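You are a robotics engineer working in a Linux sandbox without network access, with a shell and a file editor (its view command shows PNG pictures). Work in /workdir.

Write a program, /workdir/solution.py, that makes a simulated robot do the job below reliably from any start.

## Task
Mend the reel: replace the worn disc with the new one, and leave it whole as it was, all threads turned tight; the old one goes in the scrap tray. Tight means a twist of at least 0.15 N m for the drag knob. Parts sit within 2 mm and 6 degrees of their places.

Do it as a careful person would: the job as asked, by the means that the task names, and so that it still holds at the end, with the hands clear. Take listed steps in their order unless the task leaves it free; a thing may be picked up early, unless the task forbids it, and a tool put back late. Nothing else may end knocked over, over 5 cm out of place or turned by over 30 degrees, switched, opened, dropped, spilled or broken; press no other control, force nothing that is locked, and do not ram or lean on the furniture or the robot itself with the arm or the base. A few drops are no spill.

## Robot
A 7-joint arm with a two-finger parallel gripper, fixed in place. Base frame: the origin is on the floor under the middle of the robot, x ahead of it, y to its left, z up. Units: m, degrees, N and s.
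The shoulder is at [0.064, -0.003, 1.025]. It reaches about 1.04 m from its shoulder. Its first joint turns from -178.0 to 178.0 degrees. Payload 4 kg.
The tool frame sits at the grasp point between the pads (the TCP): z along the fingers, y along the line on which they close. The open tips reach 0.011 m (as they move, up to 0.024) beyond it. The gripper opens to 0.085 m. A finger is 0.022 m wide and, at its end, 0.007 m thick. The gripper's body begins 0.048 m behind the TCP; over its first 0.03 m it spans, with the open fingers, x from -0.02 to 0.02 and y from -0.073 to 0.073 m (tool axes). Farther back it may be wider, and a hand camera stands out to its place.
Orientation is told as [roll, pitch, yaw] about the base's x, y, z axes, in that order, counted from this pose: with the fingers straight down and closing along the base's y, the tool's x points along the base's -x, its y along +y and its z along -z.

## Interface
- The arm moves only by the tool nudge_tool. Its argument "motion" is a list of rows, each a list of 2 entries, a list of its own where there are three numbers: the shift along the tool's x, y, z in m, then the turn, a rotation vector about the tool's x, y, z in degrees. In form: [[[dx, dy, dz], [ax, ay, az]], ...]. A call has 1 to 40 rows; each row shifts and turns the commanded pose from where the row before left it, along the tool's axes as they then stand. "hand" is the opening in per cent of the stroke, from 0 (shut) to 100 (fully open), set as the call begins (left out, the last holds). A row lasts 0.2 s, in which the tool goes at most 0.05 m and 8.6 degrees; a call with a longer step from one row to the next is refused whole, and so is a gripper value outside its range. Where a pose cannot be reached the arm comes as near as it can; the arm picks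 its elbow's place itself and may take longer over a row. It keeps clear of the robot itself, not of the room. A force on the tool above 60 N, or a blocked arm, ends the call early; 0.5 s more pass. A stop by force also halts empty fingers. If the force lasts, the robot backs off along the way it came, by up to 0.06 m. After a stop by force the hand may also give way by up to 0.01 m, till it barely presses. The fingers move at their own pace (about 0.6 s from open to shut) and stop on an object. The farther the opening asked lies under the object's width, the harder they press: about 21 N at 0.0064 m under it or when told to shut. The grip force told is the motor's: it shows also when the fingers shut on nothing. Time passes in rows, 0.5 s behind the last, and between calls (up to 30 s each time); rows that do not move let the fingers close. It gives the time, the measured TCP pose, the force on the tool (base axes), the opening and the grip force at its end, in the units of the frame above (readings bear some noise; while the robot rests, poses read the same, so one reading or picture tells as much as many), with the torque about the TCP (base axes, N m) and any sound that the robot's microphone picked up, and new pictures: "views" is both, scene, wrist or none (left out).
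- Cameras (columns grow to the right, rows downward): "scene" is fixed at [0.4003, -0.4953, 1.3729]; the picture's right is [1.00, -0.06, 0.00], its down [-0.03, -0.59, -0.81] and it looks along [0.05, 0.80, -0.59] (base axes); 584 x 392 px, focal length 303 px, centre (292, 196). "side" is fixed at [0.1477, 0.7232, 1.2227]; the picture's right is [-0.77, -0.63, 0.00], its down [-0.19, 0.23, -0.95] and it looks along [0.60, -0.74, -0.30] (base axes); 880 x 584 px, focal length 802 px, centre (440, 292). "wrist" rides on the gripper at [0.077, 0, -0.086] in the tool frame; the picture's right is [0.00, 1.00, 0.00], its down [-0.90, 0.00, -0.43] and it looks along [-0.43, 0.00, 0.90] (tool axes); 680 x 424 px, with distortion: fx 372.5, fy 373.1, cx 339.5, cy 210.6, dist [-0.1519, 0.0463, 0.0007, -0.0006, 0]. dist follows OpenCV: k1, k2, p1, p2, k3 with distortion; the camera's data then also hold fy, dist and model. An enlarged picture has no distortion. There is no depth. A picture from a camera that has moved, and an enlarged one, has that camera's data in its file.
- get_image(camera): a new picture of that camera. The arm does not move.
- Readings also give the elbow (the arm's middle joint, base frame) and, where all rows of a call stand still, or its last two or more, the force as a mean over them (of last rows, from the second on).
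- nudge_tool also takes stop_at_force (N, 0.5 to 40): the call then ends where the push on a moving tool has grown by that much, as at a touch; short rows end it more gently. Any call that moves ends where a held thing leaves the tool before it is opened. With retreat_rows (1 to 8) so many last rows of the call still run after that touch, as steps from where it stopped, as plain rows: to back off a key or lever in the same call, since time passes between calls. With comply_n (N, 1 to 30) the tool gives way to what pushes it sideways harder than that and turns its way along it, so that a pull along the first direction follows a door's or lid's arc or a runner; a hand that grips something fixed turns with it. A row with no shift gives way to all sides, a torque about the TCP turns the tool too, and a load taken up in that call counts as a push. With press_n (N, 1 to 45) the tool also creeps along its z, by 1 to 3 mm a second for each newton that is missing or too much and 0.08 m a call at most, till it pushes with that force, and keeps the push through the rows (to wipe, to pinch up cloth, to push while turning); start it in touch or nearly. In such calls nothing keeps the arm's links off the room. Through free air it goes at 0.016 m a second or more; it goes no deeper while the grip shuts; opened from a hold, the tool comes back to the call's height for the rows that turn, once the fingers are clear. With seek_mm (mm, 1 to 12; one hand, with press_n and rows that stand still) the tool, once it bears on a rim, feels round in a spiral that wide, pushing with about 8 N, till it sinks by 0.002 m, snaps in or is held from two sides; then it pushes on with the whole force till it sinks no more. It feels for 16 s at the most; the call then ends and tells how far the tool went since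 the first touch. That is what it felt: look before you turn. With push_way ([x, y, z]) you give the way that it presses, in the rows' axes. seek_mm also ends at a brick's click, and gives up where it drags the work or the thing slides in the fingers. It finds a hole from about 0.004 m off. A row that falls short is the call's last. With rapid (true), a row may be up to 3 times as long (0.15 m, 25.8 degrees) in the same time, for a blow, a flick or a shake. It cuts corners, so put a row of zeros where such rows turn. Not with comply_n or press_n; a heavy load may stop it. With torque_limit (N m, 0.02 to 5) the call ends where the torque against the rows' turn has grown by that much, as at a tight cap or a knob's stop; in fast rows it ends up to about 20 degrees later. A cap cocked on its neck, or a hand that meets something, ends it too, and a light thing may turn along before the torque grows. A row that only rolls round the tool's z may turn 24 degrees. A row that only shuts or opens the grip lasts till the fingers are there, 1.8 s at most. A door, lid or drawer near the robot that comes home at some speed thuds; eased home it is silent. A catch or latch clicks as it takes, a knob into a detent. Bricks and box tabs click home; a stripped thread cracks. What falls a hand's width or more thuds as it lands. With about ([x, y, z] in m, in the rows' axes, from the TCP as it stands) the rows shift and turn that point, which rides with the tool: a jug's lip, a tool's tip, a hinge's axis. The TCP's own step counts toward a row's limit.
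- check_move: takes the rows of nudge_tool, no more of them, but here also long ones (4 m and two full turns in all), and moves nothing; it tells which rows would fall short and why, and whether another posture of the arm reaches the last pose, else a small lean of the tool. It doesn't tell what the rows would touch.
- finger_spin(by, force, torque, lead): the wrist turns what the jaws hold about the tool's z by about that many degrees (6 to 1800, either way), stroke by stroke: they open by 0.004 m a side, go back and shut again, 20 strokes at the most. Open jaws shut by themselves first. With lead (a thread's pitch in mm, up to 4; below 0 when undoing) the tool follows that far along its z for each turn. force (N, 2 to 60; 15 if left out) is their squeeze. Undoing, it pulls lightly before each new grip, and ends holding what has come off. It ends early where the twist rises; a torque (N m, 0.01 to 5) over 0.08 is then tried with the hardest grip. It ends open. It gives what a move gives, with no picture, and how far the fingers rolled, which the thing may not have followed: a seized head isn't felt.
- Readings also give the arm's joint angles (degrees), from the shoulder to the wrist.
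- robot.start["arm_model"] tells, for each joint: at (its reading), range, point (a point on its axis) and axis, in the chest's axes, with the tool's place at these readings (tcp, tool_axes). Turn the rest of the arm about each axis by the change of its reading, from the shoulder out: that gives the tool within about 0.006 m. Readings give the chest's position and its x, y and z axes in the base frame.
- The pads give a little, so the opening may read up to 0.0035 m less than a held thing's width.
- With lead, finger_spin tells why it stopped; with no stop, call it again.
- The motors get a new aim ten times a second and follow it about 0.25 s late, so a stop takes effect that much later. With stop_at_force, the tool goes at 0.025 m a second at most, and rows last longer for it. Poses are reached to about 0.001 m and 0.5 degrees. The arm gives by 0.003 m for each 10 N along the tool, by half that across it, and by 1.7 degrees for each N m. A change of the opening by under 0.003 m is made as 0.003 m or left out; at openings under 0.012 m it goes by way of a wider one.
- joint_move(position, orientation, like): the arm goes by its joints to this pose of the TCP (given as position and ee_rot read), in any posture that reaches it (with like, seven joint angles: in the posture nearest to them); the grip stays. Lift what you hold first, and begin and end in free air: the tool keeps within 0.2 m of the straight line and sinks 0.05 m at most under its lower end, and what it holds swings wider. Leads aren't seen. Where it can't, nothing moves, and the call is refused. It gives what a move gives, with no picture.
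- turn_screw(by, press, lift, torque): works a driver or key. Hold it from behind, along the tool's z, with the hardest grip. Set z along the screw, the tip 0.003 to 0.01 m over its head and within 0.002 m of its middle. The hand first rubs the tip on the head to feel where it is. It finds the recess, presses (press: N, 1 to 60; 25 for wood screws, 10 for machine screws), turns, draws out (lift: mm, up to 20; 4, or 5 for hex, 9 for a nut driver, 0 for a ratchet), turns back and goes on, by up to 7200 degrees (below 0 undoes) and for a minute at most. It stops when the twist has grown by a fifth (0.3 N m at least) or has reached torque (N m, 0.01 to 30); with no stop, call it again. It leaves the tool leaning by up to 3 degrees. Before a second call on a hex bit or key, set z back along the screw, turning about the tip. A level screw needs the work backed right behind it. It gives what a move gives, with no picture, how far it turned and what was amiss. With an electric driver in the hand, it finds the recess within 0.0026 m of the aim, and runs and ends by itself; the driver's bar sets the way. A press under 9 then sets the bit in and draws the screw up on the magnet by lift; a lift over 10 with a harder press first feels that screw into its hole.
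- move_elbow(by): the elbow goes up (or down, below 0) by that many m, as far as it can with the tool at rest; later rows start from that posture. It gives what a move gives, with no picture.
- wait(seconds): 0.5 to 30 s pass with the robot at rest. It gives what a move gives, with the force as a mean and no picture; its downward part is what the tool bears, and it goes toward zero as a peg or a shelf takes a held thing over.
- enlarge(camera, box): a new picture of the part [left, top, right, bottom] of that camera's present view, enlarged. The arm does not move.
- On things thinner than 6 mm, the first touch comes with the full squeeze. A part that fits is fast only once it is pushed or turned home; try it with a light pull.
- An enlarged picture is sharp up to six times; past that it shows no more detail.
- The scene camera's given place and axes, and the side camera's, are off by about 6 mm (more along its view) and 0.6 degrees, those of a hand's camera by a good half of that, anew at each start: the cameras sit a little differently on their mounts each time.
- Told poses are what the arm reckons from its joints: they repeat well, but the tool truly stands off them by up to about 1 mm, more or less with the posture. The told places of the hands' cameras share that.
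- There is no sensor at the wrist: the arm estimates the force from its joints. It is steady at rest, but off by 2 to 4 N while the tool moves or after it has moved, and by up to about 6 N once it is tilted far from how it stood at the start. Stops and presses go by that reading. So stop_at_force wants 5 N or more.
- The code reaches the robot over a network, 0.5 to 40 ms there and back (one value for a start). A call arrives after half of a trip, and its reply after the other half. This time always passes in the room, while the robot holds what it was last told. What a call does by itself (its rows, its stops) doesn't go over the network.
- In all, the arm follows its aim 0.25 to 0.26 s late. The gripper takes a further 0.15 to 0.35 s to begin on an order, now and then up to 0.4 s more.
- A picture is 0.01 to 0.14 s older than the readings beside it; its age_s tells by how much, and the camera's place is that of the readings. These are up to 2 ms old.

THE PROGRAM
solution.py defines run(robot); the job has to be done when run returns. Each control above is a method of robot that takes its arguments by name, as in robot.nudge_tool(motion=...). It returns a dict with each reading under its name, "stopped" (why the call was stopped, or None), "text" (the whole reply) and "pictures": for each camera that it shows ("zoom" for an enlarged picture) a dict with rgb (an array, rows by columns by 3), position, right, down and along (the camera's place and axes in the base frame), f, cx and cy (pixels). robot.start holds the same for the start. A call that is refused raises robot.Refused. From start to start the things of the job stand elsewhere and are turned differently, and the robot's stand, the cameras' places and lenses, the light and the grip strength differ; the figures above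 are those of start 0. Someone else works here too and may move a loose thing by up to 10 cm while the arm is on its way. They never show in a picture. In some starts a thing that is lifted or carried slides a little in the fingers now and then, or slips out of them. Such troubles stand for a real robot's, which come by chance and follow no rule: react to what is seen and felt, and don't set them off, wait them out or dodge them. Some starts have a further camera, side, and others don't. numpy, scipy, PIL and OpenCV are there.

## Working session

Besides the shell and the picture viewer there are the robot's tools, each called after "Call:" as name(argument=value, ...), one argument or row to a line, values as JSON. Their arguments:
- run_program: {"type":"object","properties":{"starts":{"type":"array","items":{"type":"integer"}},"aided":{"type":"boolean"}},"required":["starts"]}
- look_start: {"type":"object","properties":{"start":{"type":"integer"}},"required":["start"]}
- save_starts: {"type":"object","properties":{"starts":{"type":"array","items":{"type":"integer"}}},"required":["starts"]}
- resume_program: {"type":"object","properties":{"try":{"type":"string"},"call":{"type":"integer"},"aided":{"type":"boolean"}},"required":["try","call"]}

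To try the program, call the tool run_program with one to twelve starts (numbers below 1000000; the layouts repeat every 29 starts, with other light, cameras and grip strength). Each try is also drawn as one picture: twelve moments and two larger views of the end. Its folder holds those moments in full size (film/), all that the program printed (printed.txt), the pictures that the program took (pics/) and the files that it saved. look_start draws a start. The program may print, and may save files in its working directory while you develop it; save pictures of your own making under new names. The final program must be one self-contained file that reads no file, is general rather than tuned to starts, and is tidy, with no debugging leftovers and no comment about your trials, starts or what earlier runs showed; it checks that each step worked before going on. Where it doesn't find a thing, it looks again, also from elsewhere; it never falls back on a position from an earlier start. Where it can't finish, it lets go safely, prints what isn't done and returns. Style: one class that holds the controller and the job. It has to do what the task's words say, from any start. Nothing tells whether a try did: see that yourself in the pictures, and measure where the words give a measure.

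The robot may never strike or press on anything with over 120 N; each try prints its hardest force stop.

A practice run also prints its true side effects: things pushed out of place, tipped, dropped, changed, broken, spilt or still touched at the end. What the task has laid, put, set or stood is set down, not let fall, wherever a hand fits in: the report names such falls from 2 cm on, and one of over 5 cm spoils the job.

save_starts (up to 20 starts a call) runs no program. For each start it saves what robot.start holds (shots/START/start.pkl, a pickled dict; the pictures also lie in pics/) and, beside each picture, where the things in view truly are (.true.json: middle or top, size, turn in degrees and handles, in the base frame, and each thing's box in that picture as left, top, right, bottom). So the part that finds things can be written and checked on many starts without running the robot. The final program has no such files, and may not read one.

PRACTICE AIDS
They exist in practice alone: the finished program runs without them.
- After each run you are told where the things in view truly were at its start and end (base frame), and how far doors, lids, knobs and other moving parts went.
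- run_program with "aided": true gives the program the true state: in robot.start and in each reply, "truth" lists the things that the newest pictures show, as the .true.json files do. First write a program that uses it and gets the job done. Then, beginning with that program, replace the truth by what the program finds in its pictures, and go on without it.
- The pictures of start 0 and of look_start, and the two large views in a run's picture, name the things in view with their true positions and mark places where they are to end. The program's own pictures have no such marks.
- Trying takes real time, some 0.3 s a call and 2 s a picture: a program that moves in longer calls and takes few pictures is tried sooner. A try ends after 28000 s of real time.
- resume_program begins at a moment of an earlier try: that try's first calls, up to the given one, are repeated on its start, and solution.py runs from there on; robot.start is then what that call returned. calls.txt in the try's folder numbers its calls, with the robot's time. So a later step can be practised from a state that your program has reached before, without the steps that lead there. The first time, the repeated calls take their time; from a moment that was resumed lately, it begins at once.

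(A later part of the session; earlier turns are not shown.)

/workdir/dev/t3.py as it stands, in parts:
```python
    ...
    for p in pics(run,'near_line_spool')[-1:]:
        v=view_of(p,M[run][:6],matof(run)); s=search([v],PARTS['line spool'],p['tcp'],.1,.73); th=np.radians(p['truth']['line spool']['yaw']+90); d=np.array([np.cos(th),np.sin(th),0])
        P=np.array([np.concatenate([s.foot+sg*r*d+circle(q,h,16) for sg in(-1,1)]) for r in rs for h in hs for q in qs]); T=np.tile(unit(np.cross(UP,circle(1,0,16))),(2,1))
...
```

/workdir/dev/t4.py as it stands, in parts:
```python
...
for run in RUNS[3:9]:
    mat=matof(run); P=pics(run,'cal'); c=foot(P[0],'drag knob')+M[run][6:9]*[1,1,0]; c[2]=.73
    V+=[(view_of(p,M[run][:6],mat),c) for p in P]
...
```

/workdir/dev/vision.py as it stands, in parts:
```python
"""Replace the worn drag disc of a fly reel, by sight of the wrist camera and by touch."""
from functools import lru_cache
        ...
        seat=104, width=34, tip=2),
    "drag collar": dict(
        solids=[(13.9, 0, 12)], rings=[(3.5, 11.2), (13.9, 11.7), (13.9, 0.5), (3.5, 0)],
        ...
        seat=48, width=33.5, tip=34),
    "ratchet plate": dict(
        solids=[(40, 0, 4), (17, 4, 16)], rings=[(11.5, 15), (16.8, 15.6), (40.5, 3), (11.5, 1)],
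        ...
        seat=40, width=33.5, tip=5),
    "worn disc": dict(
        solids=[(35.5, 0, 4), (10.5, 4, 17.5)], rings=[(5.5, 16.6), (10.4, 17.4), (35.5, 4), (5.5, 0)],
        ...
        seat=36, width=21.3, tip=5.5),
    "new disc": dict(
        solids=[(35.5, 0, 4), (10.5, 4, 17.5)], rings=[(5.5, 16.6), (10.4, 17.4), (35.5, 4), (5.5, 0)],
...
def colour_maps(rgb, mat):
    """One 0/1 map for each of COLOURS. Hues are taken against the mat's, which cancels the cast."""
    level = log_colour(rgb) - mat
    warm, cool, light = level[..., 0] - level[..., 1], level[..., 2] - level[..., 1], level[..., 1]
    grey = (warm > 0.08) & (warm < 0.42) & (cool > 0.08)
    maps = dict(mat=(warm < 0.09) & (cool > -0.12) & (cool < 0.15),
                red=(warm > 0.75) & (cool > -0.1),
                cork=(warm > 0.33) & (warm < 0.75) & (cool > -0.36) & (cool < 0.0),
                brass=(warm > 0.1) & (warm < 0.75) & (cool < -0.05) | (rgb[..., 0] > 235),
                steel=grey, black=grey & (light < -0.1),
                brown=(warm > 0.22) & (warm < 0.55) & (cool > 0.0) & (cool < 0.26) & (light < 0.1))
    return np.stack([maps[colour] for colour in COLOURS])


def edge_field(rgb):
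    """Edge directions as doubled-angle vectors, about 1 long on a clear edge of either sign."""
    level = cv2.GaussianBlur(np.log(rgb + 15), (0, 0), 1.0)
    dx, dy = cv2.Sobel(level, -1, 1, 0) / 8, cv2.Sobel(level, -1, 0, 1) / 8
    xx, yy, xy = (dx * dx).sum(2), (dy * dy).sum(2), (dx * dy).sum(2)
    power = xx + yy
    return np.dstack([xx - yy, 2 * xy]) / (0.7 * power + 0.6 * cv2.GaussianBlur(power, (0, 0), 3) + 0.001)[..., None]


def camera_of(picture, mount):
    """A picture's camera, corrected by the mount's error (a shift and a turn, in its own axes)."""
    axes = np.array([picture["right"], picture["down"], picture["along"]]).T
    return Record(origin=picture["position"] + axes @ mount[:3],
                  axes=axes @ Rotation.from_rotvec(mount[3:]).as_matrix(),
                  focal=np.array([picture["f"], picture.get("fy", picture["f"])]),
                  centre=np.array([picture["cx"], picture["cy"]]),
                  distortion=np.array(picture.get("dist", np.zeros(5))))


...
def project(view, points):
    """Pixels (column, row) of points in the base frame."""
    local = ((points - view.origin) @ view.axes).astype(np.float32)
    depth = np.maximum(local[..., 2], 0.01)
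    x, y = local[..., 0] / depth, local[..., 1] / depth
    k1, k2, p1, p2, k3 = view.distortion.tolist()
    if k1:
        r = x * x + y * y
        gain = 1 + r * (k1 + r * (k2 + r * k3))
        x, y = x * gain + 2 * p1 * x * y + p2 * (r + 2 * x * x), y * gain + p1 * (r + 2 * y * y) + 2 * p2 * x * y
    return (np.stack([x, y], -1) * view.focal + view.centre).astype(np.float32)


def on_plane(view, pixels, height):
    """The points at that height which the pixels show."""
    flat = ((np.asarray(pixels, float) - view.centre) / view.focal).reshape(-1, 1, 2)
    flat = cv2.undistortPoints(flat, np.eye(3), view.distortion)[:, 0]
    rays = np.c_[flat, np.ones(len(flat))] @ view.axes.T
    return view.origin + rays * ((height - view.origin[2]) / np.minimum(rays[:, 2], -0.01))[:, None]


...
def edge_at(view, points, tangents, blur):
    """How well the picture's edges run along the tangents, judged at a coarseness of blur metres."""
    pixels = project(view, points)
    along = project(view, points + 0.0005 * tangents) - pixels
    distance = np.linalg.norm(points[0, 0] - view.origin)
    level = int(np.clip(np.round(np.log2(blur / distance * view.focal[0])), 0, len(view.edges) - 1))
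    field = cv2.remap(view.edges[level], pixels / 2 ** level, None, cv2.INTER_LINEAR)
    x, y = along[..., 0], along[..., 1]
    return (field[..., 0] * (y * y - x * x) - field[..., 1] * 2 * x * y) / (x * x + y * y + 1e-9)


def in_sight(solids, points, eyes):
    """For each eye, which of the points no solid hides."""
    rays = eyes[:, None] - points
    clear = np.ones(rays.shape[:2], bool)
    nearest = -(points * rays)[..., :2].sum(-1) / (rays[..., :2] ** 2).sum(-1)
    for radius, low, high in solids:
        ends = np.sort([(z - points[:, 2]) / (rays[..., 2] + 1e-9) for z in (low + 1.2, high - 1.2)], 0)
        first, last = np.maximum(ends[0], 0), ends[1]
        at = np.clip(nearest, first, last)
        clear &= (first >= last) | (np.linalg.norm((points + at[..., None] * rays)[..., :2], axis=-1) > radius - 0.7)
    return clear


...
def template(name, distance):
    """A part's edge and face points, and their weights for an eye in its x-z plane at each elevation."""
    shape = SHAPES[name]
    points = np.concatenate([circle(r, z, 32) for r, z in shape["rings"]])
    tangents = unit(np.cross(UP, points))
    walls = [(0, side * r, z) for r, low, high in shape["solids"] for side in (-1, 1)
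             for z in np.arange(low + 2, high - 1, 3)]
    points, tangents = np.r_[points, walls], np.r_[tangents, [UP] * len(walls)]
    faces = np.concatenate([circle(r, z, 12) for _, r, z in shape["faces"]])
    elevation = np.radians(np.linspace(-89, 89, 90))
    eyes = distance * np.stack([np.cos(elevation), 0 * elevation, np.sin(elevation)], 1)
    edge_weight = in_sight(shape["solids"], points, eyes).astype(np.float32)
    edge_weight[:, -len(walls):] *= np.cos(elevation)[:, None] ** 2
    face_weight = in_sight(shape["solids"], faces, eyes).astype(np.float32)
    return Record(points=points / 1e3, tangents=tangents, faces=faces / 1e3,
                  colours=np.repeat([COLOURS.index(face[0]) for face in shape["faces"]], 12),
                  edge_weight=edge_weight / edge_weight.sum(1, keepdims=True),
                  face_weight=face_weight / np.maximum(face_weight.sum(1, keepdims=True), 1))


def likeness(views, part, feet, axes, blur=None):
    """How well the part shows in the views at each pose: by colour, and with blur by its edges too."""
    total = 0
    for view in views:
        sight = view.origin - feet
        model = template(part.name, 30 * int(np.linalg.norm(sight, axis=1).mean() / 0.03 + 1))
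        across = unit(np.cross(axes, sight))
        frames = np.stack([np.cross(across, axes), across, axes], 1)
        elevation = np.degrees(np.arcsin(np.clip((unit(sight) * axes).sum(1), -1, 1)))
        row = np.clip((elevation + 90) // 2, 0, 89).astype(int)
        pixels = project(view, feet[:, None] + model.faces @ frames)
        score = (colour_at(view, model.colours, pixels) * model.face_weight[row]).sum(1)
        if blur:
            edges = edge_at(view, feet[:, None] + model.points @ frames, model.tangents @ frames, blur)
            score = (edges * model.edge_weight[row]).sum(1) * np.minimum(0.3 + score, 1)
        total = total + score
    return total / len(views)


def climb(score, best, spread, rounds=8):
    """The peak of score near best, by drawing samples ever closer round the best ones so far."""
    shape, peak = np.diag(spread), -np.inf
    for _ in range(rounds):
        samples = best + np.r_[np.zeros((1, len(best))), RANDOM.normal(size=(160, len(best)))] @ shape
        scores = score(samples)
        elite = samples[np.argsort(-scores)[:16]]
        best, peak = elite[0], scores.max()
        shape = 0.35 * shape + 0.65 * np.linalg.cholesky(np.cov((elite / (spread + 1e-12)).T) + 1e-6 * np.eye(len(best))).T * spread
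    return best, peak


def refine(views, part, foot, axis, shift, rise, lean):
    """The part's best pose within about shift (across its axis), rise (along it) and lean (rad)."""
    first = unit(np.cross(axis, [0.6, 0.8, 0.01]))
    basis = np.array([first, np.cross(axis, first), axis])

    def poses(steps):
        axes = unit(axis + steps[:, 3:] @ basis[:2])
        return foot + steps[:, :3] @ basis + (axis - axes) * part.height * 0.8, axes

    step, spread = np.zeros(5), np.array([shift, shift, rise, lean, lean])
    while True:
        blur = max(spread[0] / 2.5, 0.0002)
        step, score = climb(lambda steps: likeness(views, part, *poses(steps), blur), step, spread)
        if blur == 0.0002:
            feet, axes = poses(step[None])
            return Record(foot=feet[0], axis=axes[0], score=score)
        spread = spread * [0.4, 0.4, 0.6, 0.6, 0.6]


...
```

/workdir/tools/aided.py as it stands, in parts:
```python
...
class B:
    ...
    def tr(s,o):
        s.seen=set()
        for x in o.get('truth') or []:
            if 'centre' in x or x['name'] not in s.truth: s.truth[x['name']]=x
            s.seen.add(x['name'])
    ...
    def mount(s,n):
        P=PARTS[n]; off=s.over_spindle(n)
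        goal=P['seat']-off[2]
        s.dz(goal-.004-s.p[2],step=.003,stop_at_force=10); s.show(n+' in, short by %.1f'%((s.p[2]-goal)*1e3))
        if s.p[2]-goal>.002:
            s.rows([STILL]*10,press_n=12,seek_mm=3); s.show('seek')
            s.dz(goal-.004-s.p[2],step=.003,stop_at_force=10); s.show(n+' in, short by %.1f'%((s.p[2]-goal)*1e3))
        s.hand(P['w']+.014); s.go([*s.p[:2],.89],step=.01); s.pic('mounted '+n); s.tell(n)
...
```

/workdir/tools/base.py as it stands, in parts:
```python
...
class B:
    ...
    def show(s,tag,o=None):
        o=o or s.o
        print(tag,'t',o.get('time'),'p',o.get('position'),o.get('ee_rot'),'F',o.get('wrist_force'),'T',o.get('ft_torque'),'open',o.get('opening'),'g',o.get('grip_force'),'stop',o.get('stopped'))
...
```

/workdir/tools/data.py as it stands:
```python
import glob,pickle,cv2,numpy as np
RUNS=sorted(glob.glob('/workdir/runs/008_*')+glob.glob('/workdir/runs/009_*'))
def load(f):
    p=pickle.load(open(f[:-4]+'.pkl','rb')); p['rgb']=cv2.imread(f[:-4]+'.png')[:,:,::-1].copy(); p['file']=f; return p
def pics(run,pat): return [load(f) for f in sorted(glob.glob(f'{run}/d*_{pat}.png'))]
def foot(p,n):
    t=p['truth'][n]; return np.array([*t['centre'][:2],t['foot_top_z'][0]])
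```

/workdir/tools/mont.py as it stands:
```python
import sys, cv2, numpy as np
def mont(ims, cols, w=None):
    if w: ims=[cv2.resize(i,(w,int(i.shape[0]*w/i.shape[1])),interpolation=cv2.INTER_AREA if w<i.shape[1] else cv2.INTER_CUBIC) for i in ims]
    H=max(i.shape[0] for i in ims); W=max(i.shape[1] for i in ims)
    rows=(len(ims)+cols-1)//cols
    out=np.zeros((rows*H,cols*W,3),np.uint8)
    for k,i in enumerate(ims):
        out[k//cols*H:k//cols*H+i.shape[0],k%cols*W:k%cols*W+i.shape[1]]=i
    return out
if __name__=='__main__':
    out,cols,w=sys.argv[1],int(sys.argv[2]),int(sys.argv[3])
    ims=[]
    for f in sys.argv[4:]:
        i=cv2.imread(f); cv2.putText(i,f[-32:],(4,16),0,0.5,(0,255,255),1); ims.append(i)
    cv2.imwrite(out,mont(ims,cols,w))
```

```bash
cd /workdir/dev; cat > part1.py <<'E'
"""Replace the worn drag disc of a fly reel, by sight of the wrist camera and by touch."""
from functools import lru_cache
from types import SimpleNamespace as Record

import cv2
import numpy as np
from scipy.optimize import least_squares
from scipy.spatial.transform import Rotation

UP = np.array([0.0, 0.0, 1.0])
FLAT = np.array([1.0, 1.0, 0.0])
DOWN = np.diag([-1.0, 1.0, -1.0])   # the tool's axes with the fingers down, at yaw 0
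STILL = [[0, 0, 0], [0, 0, 0]]
STROKE = 0.085
TIP_REACH = 0.024                   # from the TCP to the fingertips, at the openings used here
SPINDLE_TOP = 0.116                 # over the bench
TIGHT = 0.28                        # N m on the drag knob
CLEAR, FAINT = 0.6, 0.4             # scores of a sure sighting, and of one worth a closer look
LOOKOUTS = [(0.62, 0.02), (0.6, 0.3), (0.6, -0.25), (0.42, 0.15), (0.42, -0.15)]
COLOURS = ("mat", "red", "cork", "brass", "steel", "black", "brown")
RANDOM = np.random.default_rng(0)

# The round parts, in mm about their own axis with the foot at height 0.
#   solids: cylinders (radius, from, to)     rings: circles that show as edges (radius, height)
#   faces: (colour, radius, height)          seat: the foot's height over the bench, on the reel
#   width: what the fingers grip             tip: the fingertips' height over the foot
DISC = dict(solids=[(35.5, 0, 4), (10.5, 4, 17.5)], rings=[(5.5, 16.6), (10.4, 17.4), (35.5, 4), (5.5, 0)],
            seat=36, width=21.3, tip=5.5)
SHAPES = {
    "drag knob": dict(
        solids=[(17, 0, 15.5), (15.8, 15, 18)], rings=[(10.2, 18), (10.2, 18), (16.2, 17.4), (17.2, 1)],
        faces=[("brass", 6, 18), ("black", 13, 18), ("black", 17, 8), ("black", 11, 0)],
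        seat=104, width=34, tip=2),
    "drag collar": dict(
        solids=[(13.9, 0, 12)], rings=[(3.5, 11.2), (13.9, 11.7), (13.9, 0.5), (3.5, 0)],
        faces=[("red", 9, 12), ("red", 13.9, 6), ("red", 9, 0)],
        seat=92, width=27.5, tip=1),
    "line spool": dict(
        solids=[(52, 31, 33.6), (17, 33, 45), (50, 0, 3), (38, 3, 31)],
        rings=[(52, 33.4), (52, 33.4), (16.7, 44.9), (5.6, 43.8), (50, 2), (18, 0)],
        faces=[("brass", 11, 45), ("brass", 20, 33.6), ("brass", 47, 33.6), ("brass", 30, 0), ("brass", 45, 0)],
        seat=48, width=33.5, tip=34.5),
    "ratchet plate": dict(
        solids=[(41, 0, 4), (17, 4, 16)], rings=[(11.5, 15), (16.8, 15.6), (40.5, 3), (11.5, 1)],
        faces=[("steel", 14.5, 16), ("steel", 24, 4), ("steel", 35, 4), ("steel", 18, 0), ("steel", 33, 0)],
        seat=40, width=33.5, tip=5),
    "worn disc": dict(DISC, faces=[("brass", 8.5, 17.5), ("brown", 20, 4), ("brown", 31, 4), ("brown", 25, 0)]),
    "new disc": dict(DISC, faces=[("brass", 8.5, 17.5), ("cork", 20, 4), ("cork", 31, 4), ("cork", 25, 0)]),
    "whole reel": dict(
        solids=[(52, 31, 33.6), (17, 33, 74)], rings=[(52, 33.4), (52, 33.4), (10.2, 74), (16.5, 73)],
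        faces=[("brass", 6, 74), ("black", 13.5, 74), ("brass", 24, 33.6), ("brass", 47, 33.6)],
        seat=48, width=34, tip=58),
}
PARTS = {name: Record(name=name, solids=np.array(shape["solids"]) / 1e3,
                      radius=max(solid[0] for solid in shape["solids"]) / 1e3,
                      height=max(solid[2] for solid in shape["solids"]) / 1e3,
                      **{key: shape[key] / 1e3 for key in ("seat", "width", "tip")})
         for name, shape in SHAPES.items()}
KNOB, COLLAR, SPOOL, PLATE, WORN_DISC, NEW_DISC, REEL = PARTS.values()
HANDLE_SWEEP = (0.048, 0.033, 0.054)   # the cylinder in which the spool's two handles stand
# The reel's block, brackets, clamps and foot, the foot toward +x: (x from, x to, half width, top).
REEL_BOXES = np.array([(-75, 75, 85, 30), (-16, 16, 110, 10), (-16, 16, 80, 48), (56, 74, 36, 70)]) / 1e3
TRAY_HALF, TRAY_FLOOR, TRAY_RIM = np.array([0.065, 0.06]), 0.004, 0.022


# ---------------------------------------------------------------- geometry

def unit(v):
    return v / np.maximum(np.linalg.norm(v, axis=-1, keepdims=True), 1e-9)


def angle_between(a, b):
    return np.degrees(np.arccos(np.clip(a @ b, -1, 1)))


def gap(a, b):
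    """The level distance between points."""
    return np.linalg.norm((a - b)[..., :2], axis=-1)


def wrap(degrees):
    return (degrees + 180) % 360 - 180


def turn(axis, degrees):
    return Rotation.from_rotvec(np.multiply.outer(degrees, axis), degrees=True).as_matrix()


def swing(axis):
    """The shortest turn that takes UP to axis."""
    return turn(unit(np.cross(UP, axis) + [1e-7, 0, 0]), angle_between(UP, axis))


def attitude(yaw, up=UP):
    """Tool axes with the fingers pointing against up."""
    return swing(up) @ turn(UP, yaw) @ DOWN


def pose_vector(position, axes):
    """A tool pose as position, yaw and lean, in which form poses blend well."""
    lean = swing(-axes[:, 2])
    level = lean.T @ axes @ DOWN
    return np.r_[position, np.degrees(np.arctan2(level[1, 0], level[0, 0])),
                 Rotation.from_matrix(lean).as_rotvec(degrees=True)[:2]]


def pose_axes(vector):
    return Rotation.from_rotvec([*vector[4:], 0], degrees=True).as_matrix() @ attitude(vector[3])


def circle(radius, height, count):
    angle = (np.arange(count) + 0.5) * 2 * np.pi / count
    return np.stack([radius * np.cos(angle), radius * np.sin(angle), np.full(count, height)], 1)


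@lru_cache(maxsize=None)
def hand_pieces(opening):
    """Points (tool frame) that fill the hand's convex pieces: fingers, links, body and camera."""
    y = opening / 2
    tip = np.sqrt(0.0571 ** 2 - (y - 0.005) ** 2) - 0.0328
    finger = [(0.011, y, tip), (0.011, y + 0.008, tip), (0.012, y + 0.022, tip - 0.042), (0.012, y, tip - 0.042)]
    link = [(0.02, y + 0.002, tip - 0.04), (0.014, y + 0.033, tip - 0.046), (0.014, 0.052 + y / 2, -0.07),
            (0.02, 0.008, -0.07)]
    pieces = [[(a * x, b * y, z) for x, y, z in piece for a in (-1, 1)] for piece in (finger, link) for b in (-1, 1)]
    body = [(-0.02, 0.02, -0.048), (0.02, 0.02, -0.048), (-0.06, 0.045, -0.1), (0.04, 0.045, -0.08)]
    camera = [(0.04, 0.04, -0.076), (0.11, 0.04, -0.076), (0.11, 0.04, -0.12)]
    pieces += [[(x, b * y, z) for x, y, z in piece for b in (-1, 1)] for piece in (body, camera)]
    return [np.unique([np.add(np.multiply(a, 1 - t), np.multiply(b, t)).round(4)
                       for a in piece for b in piece for t in (0.2, 0.4)], axis=0) for piece in pieces]


# ---------------------------------------------------------------- pictures

def log_colour(rgb):
    return np.log(cv2.GaussianBlur(rgb.astype(np.float32), (0, 0), 1.0) + 8)


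def mat_colour(rgb):
    level = log_colour(rgb).reshape(-1, 3)
    greenness = level[:, 1] - level[:, [0, 2]].max(1)
    return np.median(level[greenness >= min(0.05, np.percentile(greenness, 80))], 0)


def colour_maps(rgb, mat):
    """One 0/1 map for each of COLOURS. Hues are taken against the mat's, which cancels the cast."""
    level = log_colour(rgb) - mat
    warm, cool, light = level[..., 0] - level[..., 1], level[..., 2] - level[..., 1], level[..., 1]
    grey = (warm > 0.08) & (warm < 0.42) & (cool > 0.08)
    maps = dict(mat=(warm < 0.09) & (cool > -0.12) & (cool < 0.15),
                red=(warm > 0.75) & (cool > -0.1),
                cork=(warm > 0.33) & (warm < 0.75) & (cool > -0.36) & (cool < 0.0),
                brass=(warm > 0.1) & (warm < 0.75) & (cool < -0.05) | (rgb[..., 0] > 235),
                steel=grey, black=grey & (light < -0.1),
                brown=(warm > 0.22) & (warm < 0.55) & (cool > 0.0) & (cool < 0.3) & (light < 0.1))
    return np.stack([maps[colour] for colour in COLOURS])


def edge_field(rgb):
    """Edge directions as doubled-angle vectors, about 1 long on a clear edge of either sign."""
    level = cv2.GaussianBlur(np.log(rgb + 15), (0, 0), 1.0)
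    dx, dy = cv2.Sobel(level, -1, 1, 0) / 8, cv2.Sobel(level, -1, 0, 1) / 8
    xx, yy, xy = (dx * dx).sum(2), (dy * dy).sum(2), (dx * dy).sum(2)
    norm = 0.7 * (xx + yy) + 0.6 * cv2.GaussianBlur(xx + yy, (0, 0), 3) + 0.001
    return np.dstack([(xx - yy) / norm, 2 * xy / norm])


def camera_of(picture, mount):
    """A picture's camera, corrected by its mount's error: a shift and a turn in its own axes."""
    axes = np.array([picture["right"], picture["down"], picture["along"]]).T
    return Record(origin=picture["position"] + axes @ mount[:3],
                  axes=axes @ Rotation.from_rotvec(mount[3:]).as_matrix(),
                  focal=np.array([picture["f"], picture.get("fy", picture["f"])]),
                  centre=np.array([picture["cx"], picture["cy"]]),
                  distortion=np.array(picture.get("dist", np.zeros(5))))


def view_of(picture, mount, mat):
    """A picture's camera with its colour maps and its edges at four scales, the fingers left out."""
    view = camera_of(picture, mount)
    hidden = np.zeros(picture["rgb"].shape[:2], np.uint8)
    for piece in picture["fingers"]:
        ahead = (piece - view.origin) @ view.axes[:, 2] > 0.03
        cv2.fillConvexPoly(hidden, cv2.convexHull(project(view, piece[ahead]).astype(np.int32)), 1)
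    view.picture, view.shown, view.edges = picture, hidden == 0, []
    view.colours = colour_maps(picture["rgb"], mat) & view.shown
    rgb, shown = picture["rgb"].astype(np.float32), view.shown.astype(np.float32)
    for _ in range(4):
        view.edges.append(edge_field(rgb) * (shown > 0.8)[..., None])
        rgb, shown = cv2.pyrDown(rgb), cv2.pyrDown(shown)
    return view


def project(view, points):
    """Pixels (column, row) of points in the base frame."""
    local = ((points - view.origin) @ view.axes).astype(np.float32)
    depth = np.maximum(local[..., 2], 0.01)
    x, y = local[..., 0] / depth, local[..., 1] / depth
    k1, k2, p1, p2, k3 = view.distortion.tolist()
    r = x * x + y * y
    gain = 1 + r * (k1 + r * (k2 + r * k3))
    x, y = x * gain + 2 * p1 * x * y + p2 * (r + 2 * x * x), y * gain + p1 * (r + 2 * y * y) + 2 * p2 * x * y
    return (np.stack([x, y], -1) * view.focal + view.centre).astype(np.float32)


def on_plane(view, pixels, height):
    """The points at that height which the pixels show."""
    flat = ((pixels - view.centre) / view.focal).reshape(-1, 1, 2)
    flat = cv2.undistortPoints(flat, np.eye(3), view.distortion)[:, 0]
    rays = np.c_[flat, np.ones(len(flat))] @ view.axes.T
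    return view.origin + rays * ((height - view.origin[2]) / np.minimum(rays[:, 2], -0.01))[:, None]


def lookup(maps, pixels, *which):
    """The entries of 0/1 maps at the pixels; 0 outside."""
    rows, columns = maps.shape[-2:]
    x, y = np.rint(pixels[..., 0]).astype(int), np.rint(pixels[..., 1]).astype(int)
    inside = (x >= 0) & (x < columns) & (y >= 0) & (y < rows)
    return inside & maps[(*which, np.clip(y, 0, rows - 1), np.clip(x, 0, columns - 1))]


def edge_at(view, points, tangents, blur):
    """How well the picture's edges run along the tangents, judged at a coarseness of blur metres."""
    pixels = project(view, points)
    along = project(view, points + 0.0005 * tangents) - pixels
    distance = np.linalg.norm(points[:, 0] - view.origin, axis=1).mean()
    level = int(np.clip(np.round(np.log2(blur / distance * view.focal[0])), 0, len(view.edges) - 1))
    field = cv2.remap(view.edges[level], pixels / 2 ** level, None, cv2.INTER_LINEAR)
    x, y = along[..., 0], along[..., 1]
    return (field[..., 0] * (y * y - x * x) - field[..., 1] * 2 * x * y) / (x * x + y * y + 1e-9)


def colour_weight(share):
    return np.clip(1.5 * share - 0.1, 0.1, 1)


def seed_pixels(view, colours, size, near, within, height):
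    """The pixels round near where a thing of that size and these colours could have its middle."""
    own = view.colours[sorted(set(colours))].any(0).astype(np.float32)
    width = int(size / np.linalg.norm(view.origin - [*near[:2], height]) * view.focal[0]) + 1
    pixels = np.argwhere(cv2.blur(own, (width, width)) > 0.35)[:, ::-1]
    return pixels[gap(on_plane(view, pixels, height), near) < within] if len(pixels) else pixels


def climb(score, best, spread, rounds=8):
    """The peak of score near best, by drawing samples ever closer round the best ones so far."""
    shape = np.eye(len(best))
    for _ in range(rounds):
        noise = np.r_[np.zeros((1, len(best))), RANDOM.normal(size=(160, len(best)))] @ shape
        scores = score(best + noise * spread)
        elite = noise[np.argsort(-scores)[:16]]
        best = best + elite[0] * spread
        shape = 0.35 * shape + 0.65 * np.linalg.cholesky(np.cov(elite.T) + 1e-6 * np.eye(len(best))).T
    return best, float(scores.max())


# ---------------------------------------------------------------- finding round parts

def in_sight(solids, points, eyes):
    """For each eye, which of the points no solid hides."""
    rays = eyes[:, None] - points
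    clear = np.ones(rays.shape[:2], bool)
    nearest = -(points * rays)[..., :2].sum(-1) / (rays[..., :2] ** 2).sum(-1)
    for radius, low, high in solids:
        ends = np.sort([(z - points[:, 2]) / (rays[..., 2] + 1e-9) for z in (low + 1.2, high - 1.2)], 0)
        first, last = np.maximum(ends[0], 0), ends[1]
        passing = points + np.clip(nearest, first, last)[..., None] * rays
        clear &= (first >= last) | (np.linalg.norm(passing[..., :2], axis=-1) > radius - 0.7)
    return clear


@lru_cache(maxsize=None)
def template(name, distance):
    """A part's edge and face points, and their weights for an eye in its x-z plane at each elevation."""
    shape = SHAPES[name]
    rings = np.concatenate([circle(r, z, 32) for r, z in shape["rings"]])
    walls = [(0, side * r, z) for r, low, high in shape["solids"] for side in (-1, 1)
             for z in np.arange(low + 2, high - 1, 3)]
    points, tangents = np.r_[rings, walls], np.r_[unit(np.cross(UP, rings)), [UP] * len(walls)]
    faces = np.concatenate([circle(r, z, 12) for _, r, z in shape["faces"]])
    elevation = np.radians(np.linspace(-89, 89, 90))
    eyes = distance * np.stack([np.cos(elevation), 0 * elevation, np.sin(elevation)], 1)
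    edge_weight = in_sight(shape["solids"], points, eyes).astype(np.float32)
    edge_weight[:, len(rings):] *= np.cos(elevation)[:, None] ** 2
    face_weight = in_sight(shape["solids"], faces, eyes).astype(np.float32)
    return Record(points=points / 1e3, tangents=tangents, faces=faces / 1e3,
                  colours=np.repeat([COLOURS.index(face[0]) for face in shape["faces"]], 12),
                  edge_weight=edge_weight / edge_weight.sum(1, keepdims=True),
                  face_weight=face_weight / np.maximum(face_weight.sum(1, keepdims=True), 1))


def likeness(views, part, feet, axes, blur=None):
    """How well the part shows in the views at each pose: by colour, and with blur by its edges too."""
    total = 0
    for view in views:
        sight = view.origin - feet
        model = template(part.name, 30 * int(np.linalg.norm(sight, axis=1).mean() / 0.03 + 1))
        across = unit(np.cross(axes, sight))
        frames = np.stack([np.cross(across, axes), across, axes], 1)
        elevation = np.degrees(np.arcsin(np.clip((unit(sight) * axes).sum(1), -1, 1)))
        row = np.clip((elevation + 90) // 2, 0, 89).astype(int)
        pixels = project(view, feet[:, None] + model.faces @ frames)
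        score = (lookup(view.colours, pixels, model.colours) * model.face_weight[row]).sum(1)
        if blur:
            edges = edge_at(view, feet[:, None] + model.points @ frames, model.tangents @ frames, blur)
            score = (edges * model.edge_weight[row]).sum(1) * colour_weight(score)
        total = total + score
    return total / len(views)


def refine(views, part, foot, axis, shift, rise=0.0, lean=0.0):
    """The part's best pose within about shift (across its axis), rise (along it) and lean (rad)."""
    basis = swing(axis).T

    def poses(steps):
        axes = unit(axis + steps[:, 3:] @ basis[:2])
        return foot + steps[:, :3] @ basis + (axis - axes) * part.height * 0.8, axes

    step, spread, blur = np.zeros(5), np.array([shift, shift, rise, lean, lean]), 1
    while blur > 0.0002:
        blur = max(spread[0] / 2.5, 0.0002)
        step, score = climb(lambda steps: likeness(views, part, *poses(steps), blur), step, spread)
        spread = spread * [0.4, 0.4, 0.6, 0.6, 0.6]
    feet, axes = poses(step[None])
    return Record(foot=feet[0], axis=axes[0], score=score)


def search(views, part, near, within, low, high, upright=True):
    """The part's likeliest pose round near, its lowest point between the heights low and high."""
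    view, half = views[0], part.height / 2
    colours = [COLOURS.index(face[0]) for face in SHAPES[part.name]["faces"]]
    pixels = seed_pixels(view, colours, 1.3 * part.radius, near, within + (high - low) / 2, (low + high) / 2 + half)
    if not len(pixels):
        return Record(foot=np.array([*near[:2], low]), axis=UP, score=0.0)
    rising, leaning = float(high > low), float(not upright)
    count = int(8000 + 12000 * rising + 40000 * leaning)
    pixels = pixels[RANDOM.integers(len(pixels), size=count)] + RANDOM.uniform(-0.5, 0.5, (count, 2))
    axes = unit(UP * np.where(RANDOM.random((count, 1)) < 0.5, 1.5, 1e-3) + RANDOM.normal(size=(count, 3)) * leaning)
    depth = np.abs(axes[:, 2]) * half + np.hypot(axes[:, 0], axes[:, 1]) * part.radius * 0.8
    middles = on_plane(view, pixels, RANDOM.uniform(low, high, count) + depth)

    def allowed():
        return (gap(middles, near) < within) & (middles[:, 2] > low + half - 0.003) & (
            middles[:, 2] < high + half + 0.003 + part.radius * leaning)

    colour = likeness(views, part, middles - axes * half, axes) + RANDOM.uniform(0, 0.2, count)
    keep = np.argsort(-colour * allowed())[:count // 3]
    middles, axes, step = middles[keep], axes[keep], part.radius / 10 + 0.001
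    for survivors in (400, 150, 60, 24):
        scores = np.concatenate([likeness(views, part, middles[i:i + 4000] - axes[i:i + 4000] * half,
                                          axes[i:i + 4000], step) for i in range(0, len(axes), 4000)])
        order = np.argsort(-scores * allowed())
        cells = np.floor(np.c_[middles / (2 * step), axes / 0.3][order])
        keep = order[np.sort(np.unique(cells, axis=0, return_index=True)[1])[:survivors]]
        best = middles[keep[0]] - axes[keep[0]] * half, axes[keep[0]]
        step *= 0.7
        middles, axes = np.repeat(middles[keep], 16, 0), np.repeat(axes[keep], 16, 0)
        noise = RANDOM.normal(size=(3, len(axes), 3)) * step * (np.arange(len(axes)) % 16 > 0)[:, None]
        middles = middles + noise[0] * FLAT + unit(view.origin - middles) * noise[1, :, :1] * 2 * rising
        axes = unit(axes + noise[2] / part.radius * leaning)
    return refine(views, part, *best, min(2 * step, within / 2), 0.003 * rising, 0.08 * leaning)


# ---------------------------------------------------------------- finding things with a direction

def figure(lines, faces):
    """A model from straight edges (start, end) and coloured points (colour, x, y, z), all in mm."""
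    lines = np.array(lines, float)
    return Record(points=np.concatenate([np.linspace(a, b, 2 + int(np.linalg.norm(b - a) / 8)) for a, b in lines]) / 1e3,
                  tangents=np.concatenate([[unit(b - a)] * (2 + int(np.linalg.norm(b - a) / 8)) for a, b in lines]),
                  faces=np.array([face[1:] for face in faces]) / 1e3,
                  colours=np.array([COLOURS.index(face[0]) for face in faces]))


TRAY = figure([((s * 64, -45, 21), (s * 64, 45, 21)) for s in (-1, 1)]
              + [((-50, s * 59, 21), (50, s * 59, 21)) for s in (-1, 1)],
              [("steel", x, y, 4) for x in (-45, 0, 45) for y in (-42, 0, 42) if x or y]
              + [("mat", x, y, 0) for x in (-90, 0, 90) for y in (-85, 0, 85) if not (x and y) and (x or y)])
HANDLES = figure([(a + [s * 41, 0, 0], b + [s * 41, 0, 0]) for s in (-1, 1)
                  for a, b in zip(circle(6.1, 53.5, 12), np.roll(circle(6.1, 53.5, 12), 1, 0))],
                 [("steel", s * 41 + x, y, 53.5) for s in (-1, 1) for x, y, _ in circle(3, 0, 4)])
REEL_FOOT = figure([((68, -30, 70), (68, 30, 70)), ((72, -30, 60), (72, 30, 60))]
                   + [((-60, s * 85, 28), (60, s * 85, 28)) for s in (-1, 1)],
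                   [("steel", 70, y, 68) for y in (-25, 0, 25)] + [("steel", 8, y, 46) for y in (-74, 74)])


def figure_likeness(view, model, places, turns, blur):
    """How well the model shows at each place, under each of the turn matrices."""
    frames = turns.transpose(0, 2, 1)
    edges = edge_at(view, places[:, None] + model.points @ frames, model.tangents @ frames, blur).mean(1)
    pixels = project(view, places[:, None] + model.faces @ frames)
    return edges * colour_weight(lookup(view.colours, pixels, model.colours).mean(1))


def heading_of(views, model, foot, axis=UP):
    """By how many degrees the model is turned about the axis through foot."""
    angles = np.arange(-180.0, 180.0)
    turns = swing(axis) @ turn(UP, angles)
    scores = sum(figure_likeness(view, model, np.tile(foot, (360, 1)), turns, blur)
                 for view in views for blur in (0.0005, 0.0015))
    return angles[scores.argmax()]


def search_tray(view, near, within, bench):
    pixels = seed_pixels(view, [COLOURS.index("steel")], 0.1, near, within, bench)
    if not len(pixels):
        return Record(middle=near, heading=0.0, score=0.0)

    def score(rows, blur):
        return figure_likeness(view, TRAY, np.c_[rows[:, :2], np.full(len(rows), bench)], turn(UP, rows[:, 2]), blur)

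    rows = np.c_[on_plane(view, pixels[RANDOM.integers(len(pixels), size=20000)], bench)[:, :2],
                 RANDOM.uniform(-90, 90, 20000)]
    peaks = [climb(lambda r: score(r, 0.003), row, np.array([0.005, 0.005, 5]), 4)[0]
             for row in rows[np.argsort(-score(rows, 0.006))[:12]]]
    best, peak = max((climb(lambda r: score(r, 0.001), row, np.array([0.002, 0.002, 2]), 4) for row in peaks),
                     key=lambda found: found[1])
    return Record(middle=np.array([*best[:2], bench]), heading=best[2], score=peak)
E
cat > common.py <<'E'
import sys,time; sys.path[:0]=['/workdir/tools','/workdir/dev']
from data import *
from part1 import *
from mont import mont
np.set_printoptions(linewidth=220,suppress=True)
M=pickle.load(open('/workdir/tools/cal0.pkl','rb'))
def matof(run): return mat_colour(pics(run,'overview')[0]['rgb'])
def V(p,run,mat=None):
    p['fingers']=[q@p['R'].T+p['tcp'] for q in hand_pieces(round(p['opening'],3))[:4]]
    return view_of(p,M[run][:6],matof(run) if mat is None else mat)
def draw(v,n,s,im=None):
    im=v.picture['rgb'][:,:,::-1].copy() if im is None else im
    for r,z in SHAPES[n]['rings']:
        for u in project(v,s.foot+circle(r,z,40)/1e3@swing(s.axis).T): cv2.circle(im,(int(round(u[0])),int(round(u[1]))),1,(255,0,255),-1)
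    return im
E
cat > t5.py <<'E'
from common import *
import collections
res=collections.defaultdict(list)
for run in RUNS:
    mat=matof(run); o=pics(run,'overview')[0]; v=V(o,run,mat); k=foot(o,'drag knob')
    v0=view_of(o,np.zeros(6),mat)
    s=search([v0],REEL,np.array([.6,0,0]),.7,.68,.9)
    t=o['truth']['scrap tray']; tr=search_tray(v,k,.7,.73); d=search([v],NEW_DISC,k,.6,.73,.73)
    C=[V(p,run,mat) for p in pics(run,'cal')]; c=k+M[run][6:9]*FLAT
    print(run[-7:],'reel',np.round((s.foot-k+[0,0,.056])*1e3),'%.2f'%s.score,'tray',np.round((tr.middle-t['centre'])[:2]*1e3,1),round(wrap(2*(tr.heading-t['yaw']))/2,1),'%.2f'%tr.score,'disc %.2f'%d.score,
      'foot',heading_of(C,REEL_FOOT,c*FLAT+UP*.73),'handles',heading_of(C[1:2],HANDLES,c*FLAT+UP*.778),'tray2',[round(search_tray(V(p,run,mat),tr.middle,.15,.73).score,2) for p in pics(run,'tray')+pics(run,'put_worn_disc')+pics(run,'over_drag_collar')[:1]])
    if run not in RUNS[3::2]: continue
    for p in pics(run,'over_*')+pics(run,'mounted_*')+pics(run,'bare'):
        v=V(p,run,mat); on=gap(p['tcp'],c)<.005
        for n,P in list(PARTS.items())[:6]:
            t=p['truth'].get(n); here=t and 'centre' in t and gap(foot(p,n),c)<.003
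            if on:
                s=search([v],P,c,.003,.73+P.seat-.002,.73+SPINDLE_TOP)
                top=here and p['tag'].endswith(n)
                res[n,'spindle','top' if top else 'under' if here else 'no'].append(round(s.score,2))
                if top: res[n,'spindle','dz'].append(round((s.foot[2]-.73-P.seat)*1e3,1))
            elif p['tag'].startswith('over'):
                s=search([v],P,p['tcp'],.3,.73,.73); ok=t and 'centre' in t and gap(s.foot,foot(p,n))<.01
                res[n,'bench',('centre' if p['tag'].endswith(n) else 'side') if ok else 'no'].append(round(s.score,2))
for k in sorted(res): print(k,sorted(res[k])[-12:] if k[2] in('no','under') else sorted(res[k]))
E
time python3 t5.py
```

```text
Traceback (most recent call last):
  File "/workdir/dev/t5.py", line 10, in <module>
    print(run[-7:],'reel',np.round((s.foot-k+[0,0,.056])*1e3),'%.2f'%s.score,'tray',np.round((tr.middle-t['centre'])[:2]*1e3,1),round(wrap(2*(tr.heading-t['yaw']))/2,1),'%.2f'%tr.score,'disc %.2f'%d.score,
                                                                                                        ~^^^^^^^^^^
KeyError: 'centre'

real	0m1.877s
user	0m1.650s
sys	0m0.294s
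```

```bash
cd /workdir/dev; sed -i "s/tr.middle-t\['centre'\]/tr.middle-(t.get('centre') or t['top'])/; s/tr.heading-t\['yaw'\]/tr.heading-t.get('yaw',0)/" t5.py; time python3 t5.py
```

```text
_start0 reel [ 3. -2.  3.] 0.91 tray [2.3 4.9] 0.1 0.83 disc 0.87 foot 0.0 handles -180.0 tray2 [1.04, 0.86, 0.32]
_start2 reel [-0. -3.  2.] 0.92 tray [-2.5 -4.9] 0.5 0.99 disc 0.80 foot 0.0 handles -180.0 tray2 [1.05, 0.87, 0.0]
_start3 reel [5. 1. 8.] 0.87 tray [ 0.2 -2.2] 0.4 0.80 disc 0.79 foot 0.0 handles -180.0 tray2 [1.07, 0.89, 0.0]
start10 reel [ 2. -5.  1.] 0.84 tray [-2.5 -1.6] 0.2 1.00 disc 0.72 foot 0.0 handles -180.0 tray2 [1.07, 0.89, 0.0]
start11 reel [3. 2. 6.] 0.81 tray [2.  0.6] 0.0 0.97 disc 0.80 foot 0.0 handles -180.0 tray2 [1.03, 0.86, 0.0]
start12 reel [1. 0. 8.] 0.84 tray [ 0.7 -0.6] 0.2 1.02 disc 0.70 foot 0.0 handles -180.0 tray2 [1.05, 0.86, 0.0]
start13 reel [ 5. -3.  4.] 0.82 tray [-0.  -0.2] 0.4 1.01 disc 0.84 foot 0.0 handles -1.0 tray2 [1.04, 0.88, 0.0]
_start4 reel [-1.  4.  8.] 0.89 tray [-10.6   7.5] -89.9 0.78 disc 0.72 foot 0.0 handles -1.0 tray2 [0.75, 0.85, 0.0]
_start5 reel [-4.  0. -6.] 0.82 tray [-4.2 -4.9] 0.9 0.84 disc 0.92 foot 1.0 handles 1.0 tray2 [1.06, 0.86, 0.0]
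_start6 reel [ 5.  0. 13.] 0.86 tray [-1.7  9.1] 89.4 0.79 disc 0.71 foot 0.0 handles 179.0 tray2 [0.0]
_start7 reel [ 1. -1. 10.] 0.86 tray [-8.7 -3.5] 0.4 0.73 disc 0.77 foot -1.0 handles -1.0 tray2 [0.59, 0.82, 0.0]
_start8 reel [ 1. -3.  0.] 0.84 tray [ 0.7 -2.1] 0.3 1.04 disc 0.89 foot 0.0 handles -180.0 tray2 [1.06, 0.9, 0.0]
_start9 reel [ 2. -3.  9.] 0.88 tray [5.3 2.2] -0.1 0.94 disc 0.85 foot 0.0 handles -180.0 tray2 [0.98, 0.86, 0.0]
('drag collar', 'bench', 'centre') [0.96, 0.96, 0.96, 0.97]
('drag collar', 'bench', 'no') [0.0, 0.0, 0.0, 0.0, 0.0, 0.0, 0.0, 0.0, 0.0, 0.23]
('drag collar', 'bench', 'side') [0.15, 0.19, 0.89, 0.91, 0.93, 0.95, 0.95]
('drag collar', 'spindle', 'dz') [np.float64(-2.9), np.float64(-2.9), np.float64(-2.2), np.float64(-1.7), np.float64(-1.6), np.float64(-1.4), np.float64(-1.2), np.float64(-0.9), np.float64(-0.3)]
('drag collar', 'spindle', 'no') [0.0, 0.0, 0.0, 0.0, 0.0, 0.0, 0.0, 0.0, 0.0, 0.0, 0.0, 0.0]
('drag collar', 'spindle', 'top') [0.62, 0.62, 0.66, 0.67, 0.67, 0.69, 0.69, 0.7, 0.7]
('drag knob', 'bench', 'centre') [0.91, 0.92, 0.93, 0.93]
('drag knob', 'bench', 'no') [0.3, 0.31, 0.33, 0.42]
('drag knob', 'bench', 'side') [0.88, 0.88, 0.89, 0.91, 0.93, 0.96, 0.96, 0.97, 0.97, 0.98, 0.98, 0.98, 0.99]
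('drag knob', 'spindle', 'no') [0.11, 0.11, 0.12, 0.12, 0.12, 0.13, 0.14, 0.15, 0.15, 0.16, 0.17, 0.23]
('line spool', 'bench', 'centre') [0.83, 0.84, 0.84, 0.85, 0.89]
('line spool', 'bench', 'no') [0.0, 0.0, 0.0, 0.01, 0.09, 0.1, 0.12, 0.14, 0.21, 0.23, 0.25, 0.28]
('line spool', 'spindle', 'dz') [np.float64(-0.9), np.float64(-0.0), np.float64(0.2), np.float64(0.3), np.float64(0.4), np.float64(0.4), np.float64(0.8), np.float64(2.5), np.float64(2.7)]
('line spool', 'spindle', 'no') [0.0, 0.06, 0.06, 0.08, 0.08, 0.09, 0.09, 0.1, 0.13, 0.15, 0.41, 0.43]
('line spool', 'spindle', 'top') [0.65, 0.65, 0.66, 0.67, 0.69, 0.7, 0.7, 0.71, 0.71]
('line spool', 'spindle', 'under') [0.38, 0.39, 0.42, 0.43, 0.45, 0.46, 0.48, 0.48, 0.51]
('new disc', 'bench', 'centre') [1.0, 1.01, 1.02, 1.02]
('new disc', 'bench', 'no') [0.02, 0.02, 0.03, 0.11, 0.11, 0.11, 0.12, 0.13, 0.14, 0.18, 0.18, 0.24]
('new disc', 'spindle', 'dz') [np.float64(1.3), np.float64(2.1), np.float64(2.6), np.float64(2.8)]
('new disc', 'spindle', 'no') [0.07, 0.07, 0.08, 0.1, 0.13, 0.13, 0.14, 0.14, 0.14, 0.15, 0.16, 0.17]
('new disc', 'spindle', 'top') [0.77, 0.79, 0.79, 0.8]
('new disc', 'spindle', 'under') [0.0, 0.08, 0.08, 0.08, 0.09, 0.11, 0.12, 0.13, 0.13, 0.14, 0.14, 0.15]
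('ratchet plate', 'bench', 'centre') [0.61, 0.63, 0.63, 0.64]
('ratchet plate', 'bench', 'no') [0.16, 0.16, 0.16, 0.17, 0.17, 0.17, 0.17, 0.19, 0.2, 0.21, 0.22, 0.22]
('ratchet plate', 'spindle', 'dz') [np.float64(5.6), np.float64(5.8), np.float64(5.9), np.float64(6.2), np.float64(6.3), np.float64(6.3), np.float64(6.4), np.float64(6.5)]
('ratchet plate', 'spindle', 'no') [0.11, 0.13, 0.14, 0.15, 0.15, 0.16, 0.17, 0.2, 0.29, 0.31, 0.36, 0.38]
('ratchet plate', 'spindle', 'top') [0.58, 0.6, 0.61, 0.63, 0.63, 0.63, 0.64, 0.65]
('ratchet plate', 'spindle', 'under') [0.0, 0.03, 0.05, 0.06, 0.06, 0.06]
('worn disc', 'bench', 'no') [0.13, 0.13, 0.13, 0.14, 0.14, 0.14, 0.14, 0.17, 0.18, 0.19, 0.19, 0.19]
('worn disc', 'bench', 'side') [0.32, 0.65, 0.74, 0.75]
('worn disc', 'spindle', 'dz') [np.float64(5.0), np.float64(5.3), np.float64(5.7), np.float64(6.0)]
('worn disc', 'spindle', 'no') [0.07, 0.08, 0.08, 0.08, 0.1, 0.18, 0.18, 0.2, 0.35, 0.35, 0.35, 0.35]
('worn disc', 'spindle', 'top') [0.7, 0.7, 0.71, 0.73]
('worn disc', 'spindle', 'under') [0.16, 0.16, 0.17, 0.17]
real	1m47.835s
user	1m51.897s
sys	0m8.091s
```

```bash
cd /workdir; for r in 004_start1 005_start1 007_start1; do echo == $r; grep -n -i -E "spin|!|grip" runs/$r/printed.txt | cut -c1-260 | head -24; done; head -5 runs/007_start1/calls.txt | cut -c1-200
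```

```text
== 004_start1
8:grip_force: 0.1
20:grip_force: 0.0
32:grip_force: 0.2
45:grip_force: 0.1
== 005_start1
7:grip_force: 0.1
14:grip t 12.0 p [0.6106, 0.1998, 0.8603] [0.2, 0.2, 179.9] F [1.6, -1.8, 1.7] T [0.34, 0.06, -0.17] open 0.034 g 18.0 stop None
22:grip_force: 0.1
29:{'stopped': None, 'time': 73.7, 'position': [0.6106, 0.1997, 0.8626], 'ee_rot': [-0.4, 0.3, 0.3], 'wrist_force': [-0.8, -1.0, -0.1], 'mean force': [-0.69, -0.98, 0.01], 'ft_torque': [0.18, 0.09, -0.06], 'opening': 0.0507, 'grip_force': 0.1, 'joint angles': 
37:grip_force: 0.1
44:{'stopped': None, 'time': 144.1, 'position': [0.6101, 0.1995, 0.8644], 'ee_rot': [-0.3, -0.3, 0.3], 'wrist_force': [-0.4, -0.1, 0.7], 'mean force': [-0.26, 0.13, 0.5], 'ft_torque': [0.25, -0.09, -0.07], 'opening': 0.0507, 'grip_force': 0.1, 'joint angles': 
52:grip_force: 0.2
59:{'stopped': None, 'time': 215.7, 'position': [0.61, 0.1997, 0.8669], 'ee_rot': [-0.1, -0.3, 0.5], 'wrist_force': [0.0, -0.8, -0.1], 'mean force': [0.18, -0.87, -0.15], 'ft_torque': [0.15, 0.08, -0.16], 'opening': 0.0507, 'grip_force': 0.2, 'joint angles': [
== 007_start1
9:grip_force: 36.4
21:collar grip t 257.5 p [0.6102, 0.2005, 0.847] [-0.1, -0.4, 56.0] F [2.9, -0.3, 0.8] T [0.03, -0.03, -0.13] open 0.0268 g 35.7 stop None
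29:spool grip t 280.0 p [0.6101, 0.1992, 0.8349] [0.0, -0.5, 56.1] F [-0.4, 0.3, 1.7] T [0.11, 0.03, -0.05] open 0.0325 g 30.2 stop None
39:plate grip t 305.9 p [0.61, 0.2012, 0.7993] [0.1, -0.3, 55.0] F [-0.7, -1.1, 0.1] T [0.38, 0.0, -0.02] open 0.0325 g 36.3 stop None
47:worn grip t 331.9 p [0.6094, 0.1993, 0.7956] [0.1, -0.5, 55.1] F [0.9, -1.1, 0.8] T [0.02, -0.11, -0.26] open 0.0207 g 36.4 stop None
1 6.7 s joint_move
2 8.7 s nudge_tool
3 10.0 s nudge_tool
4 10.0 s get_image
5 12.0 s nudge_tool
```

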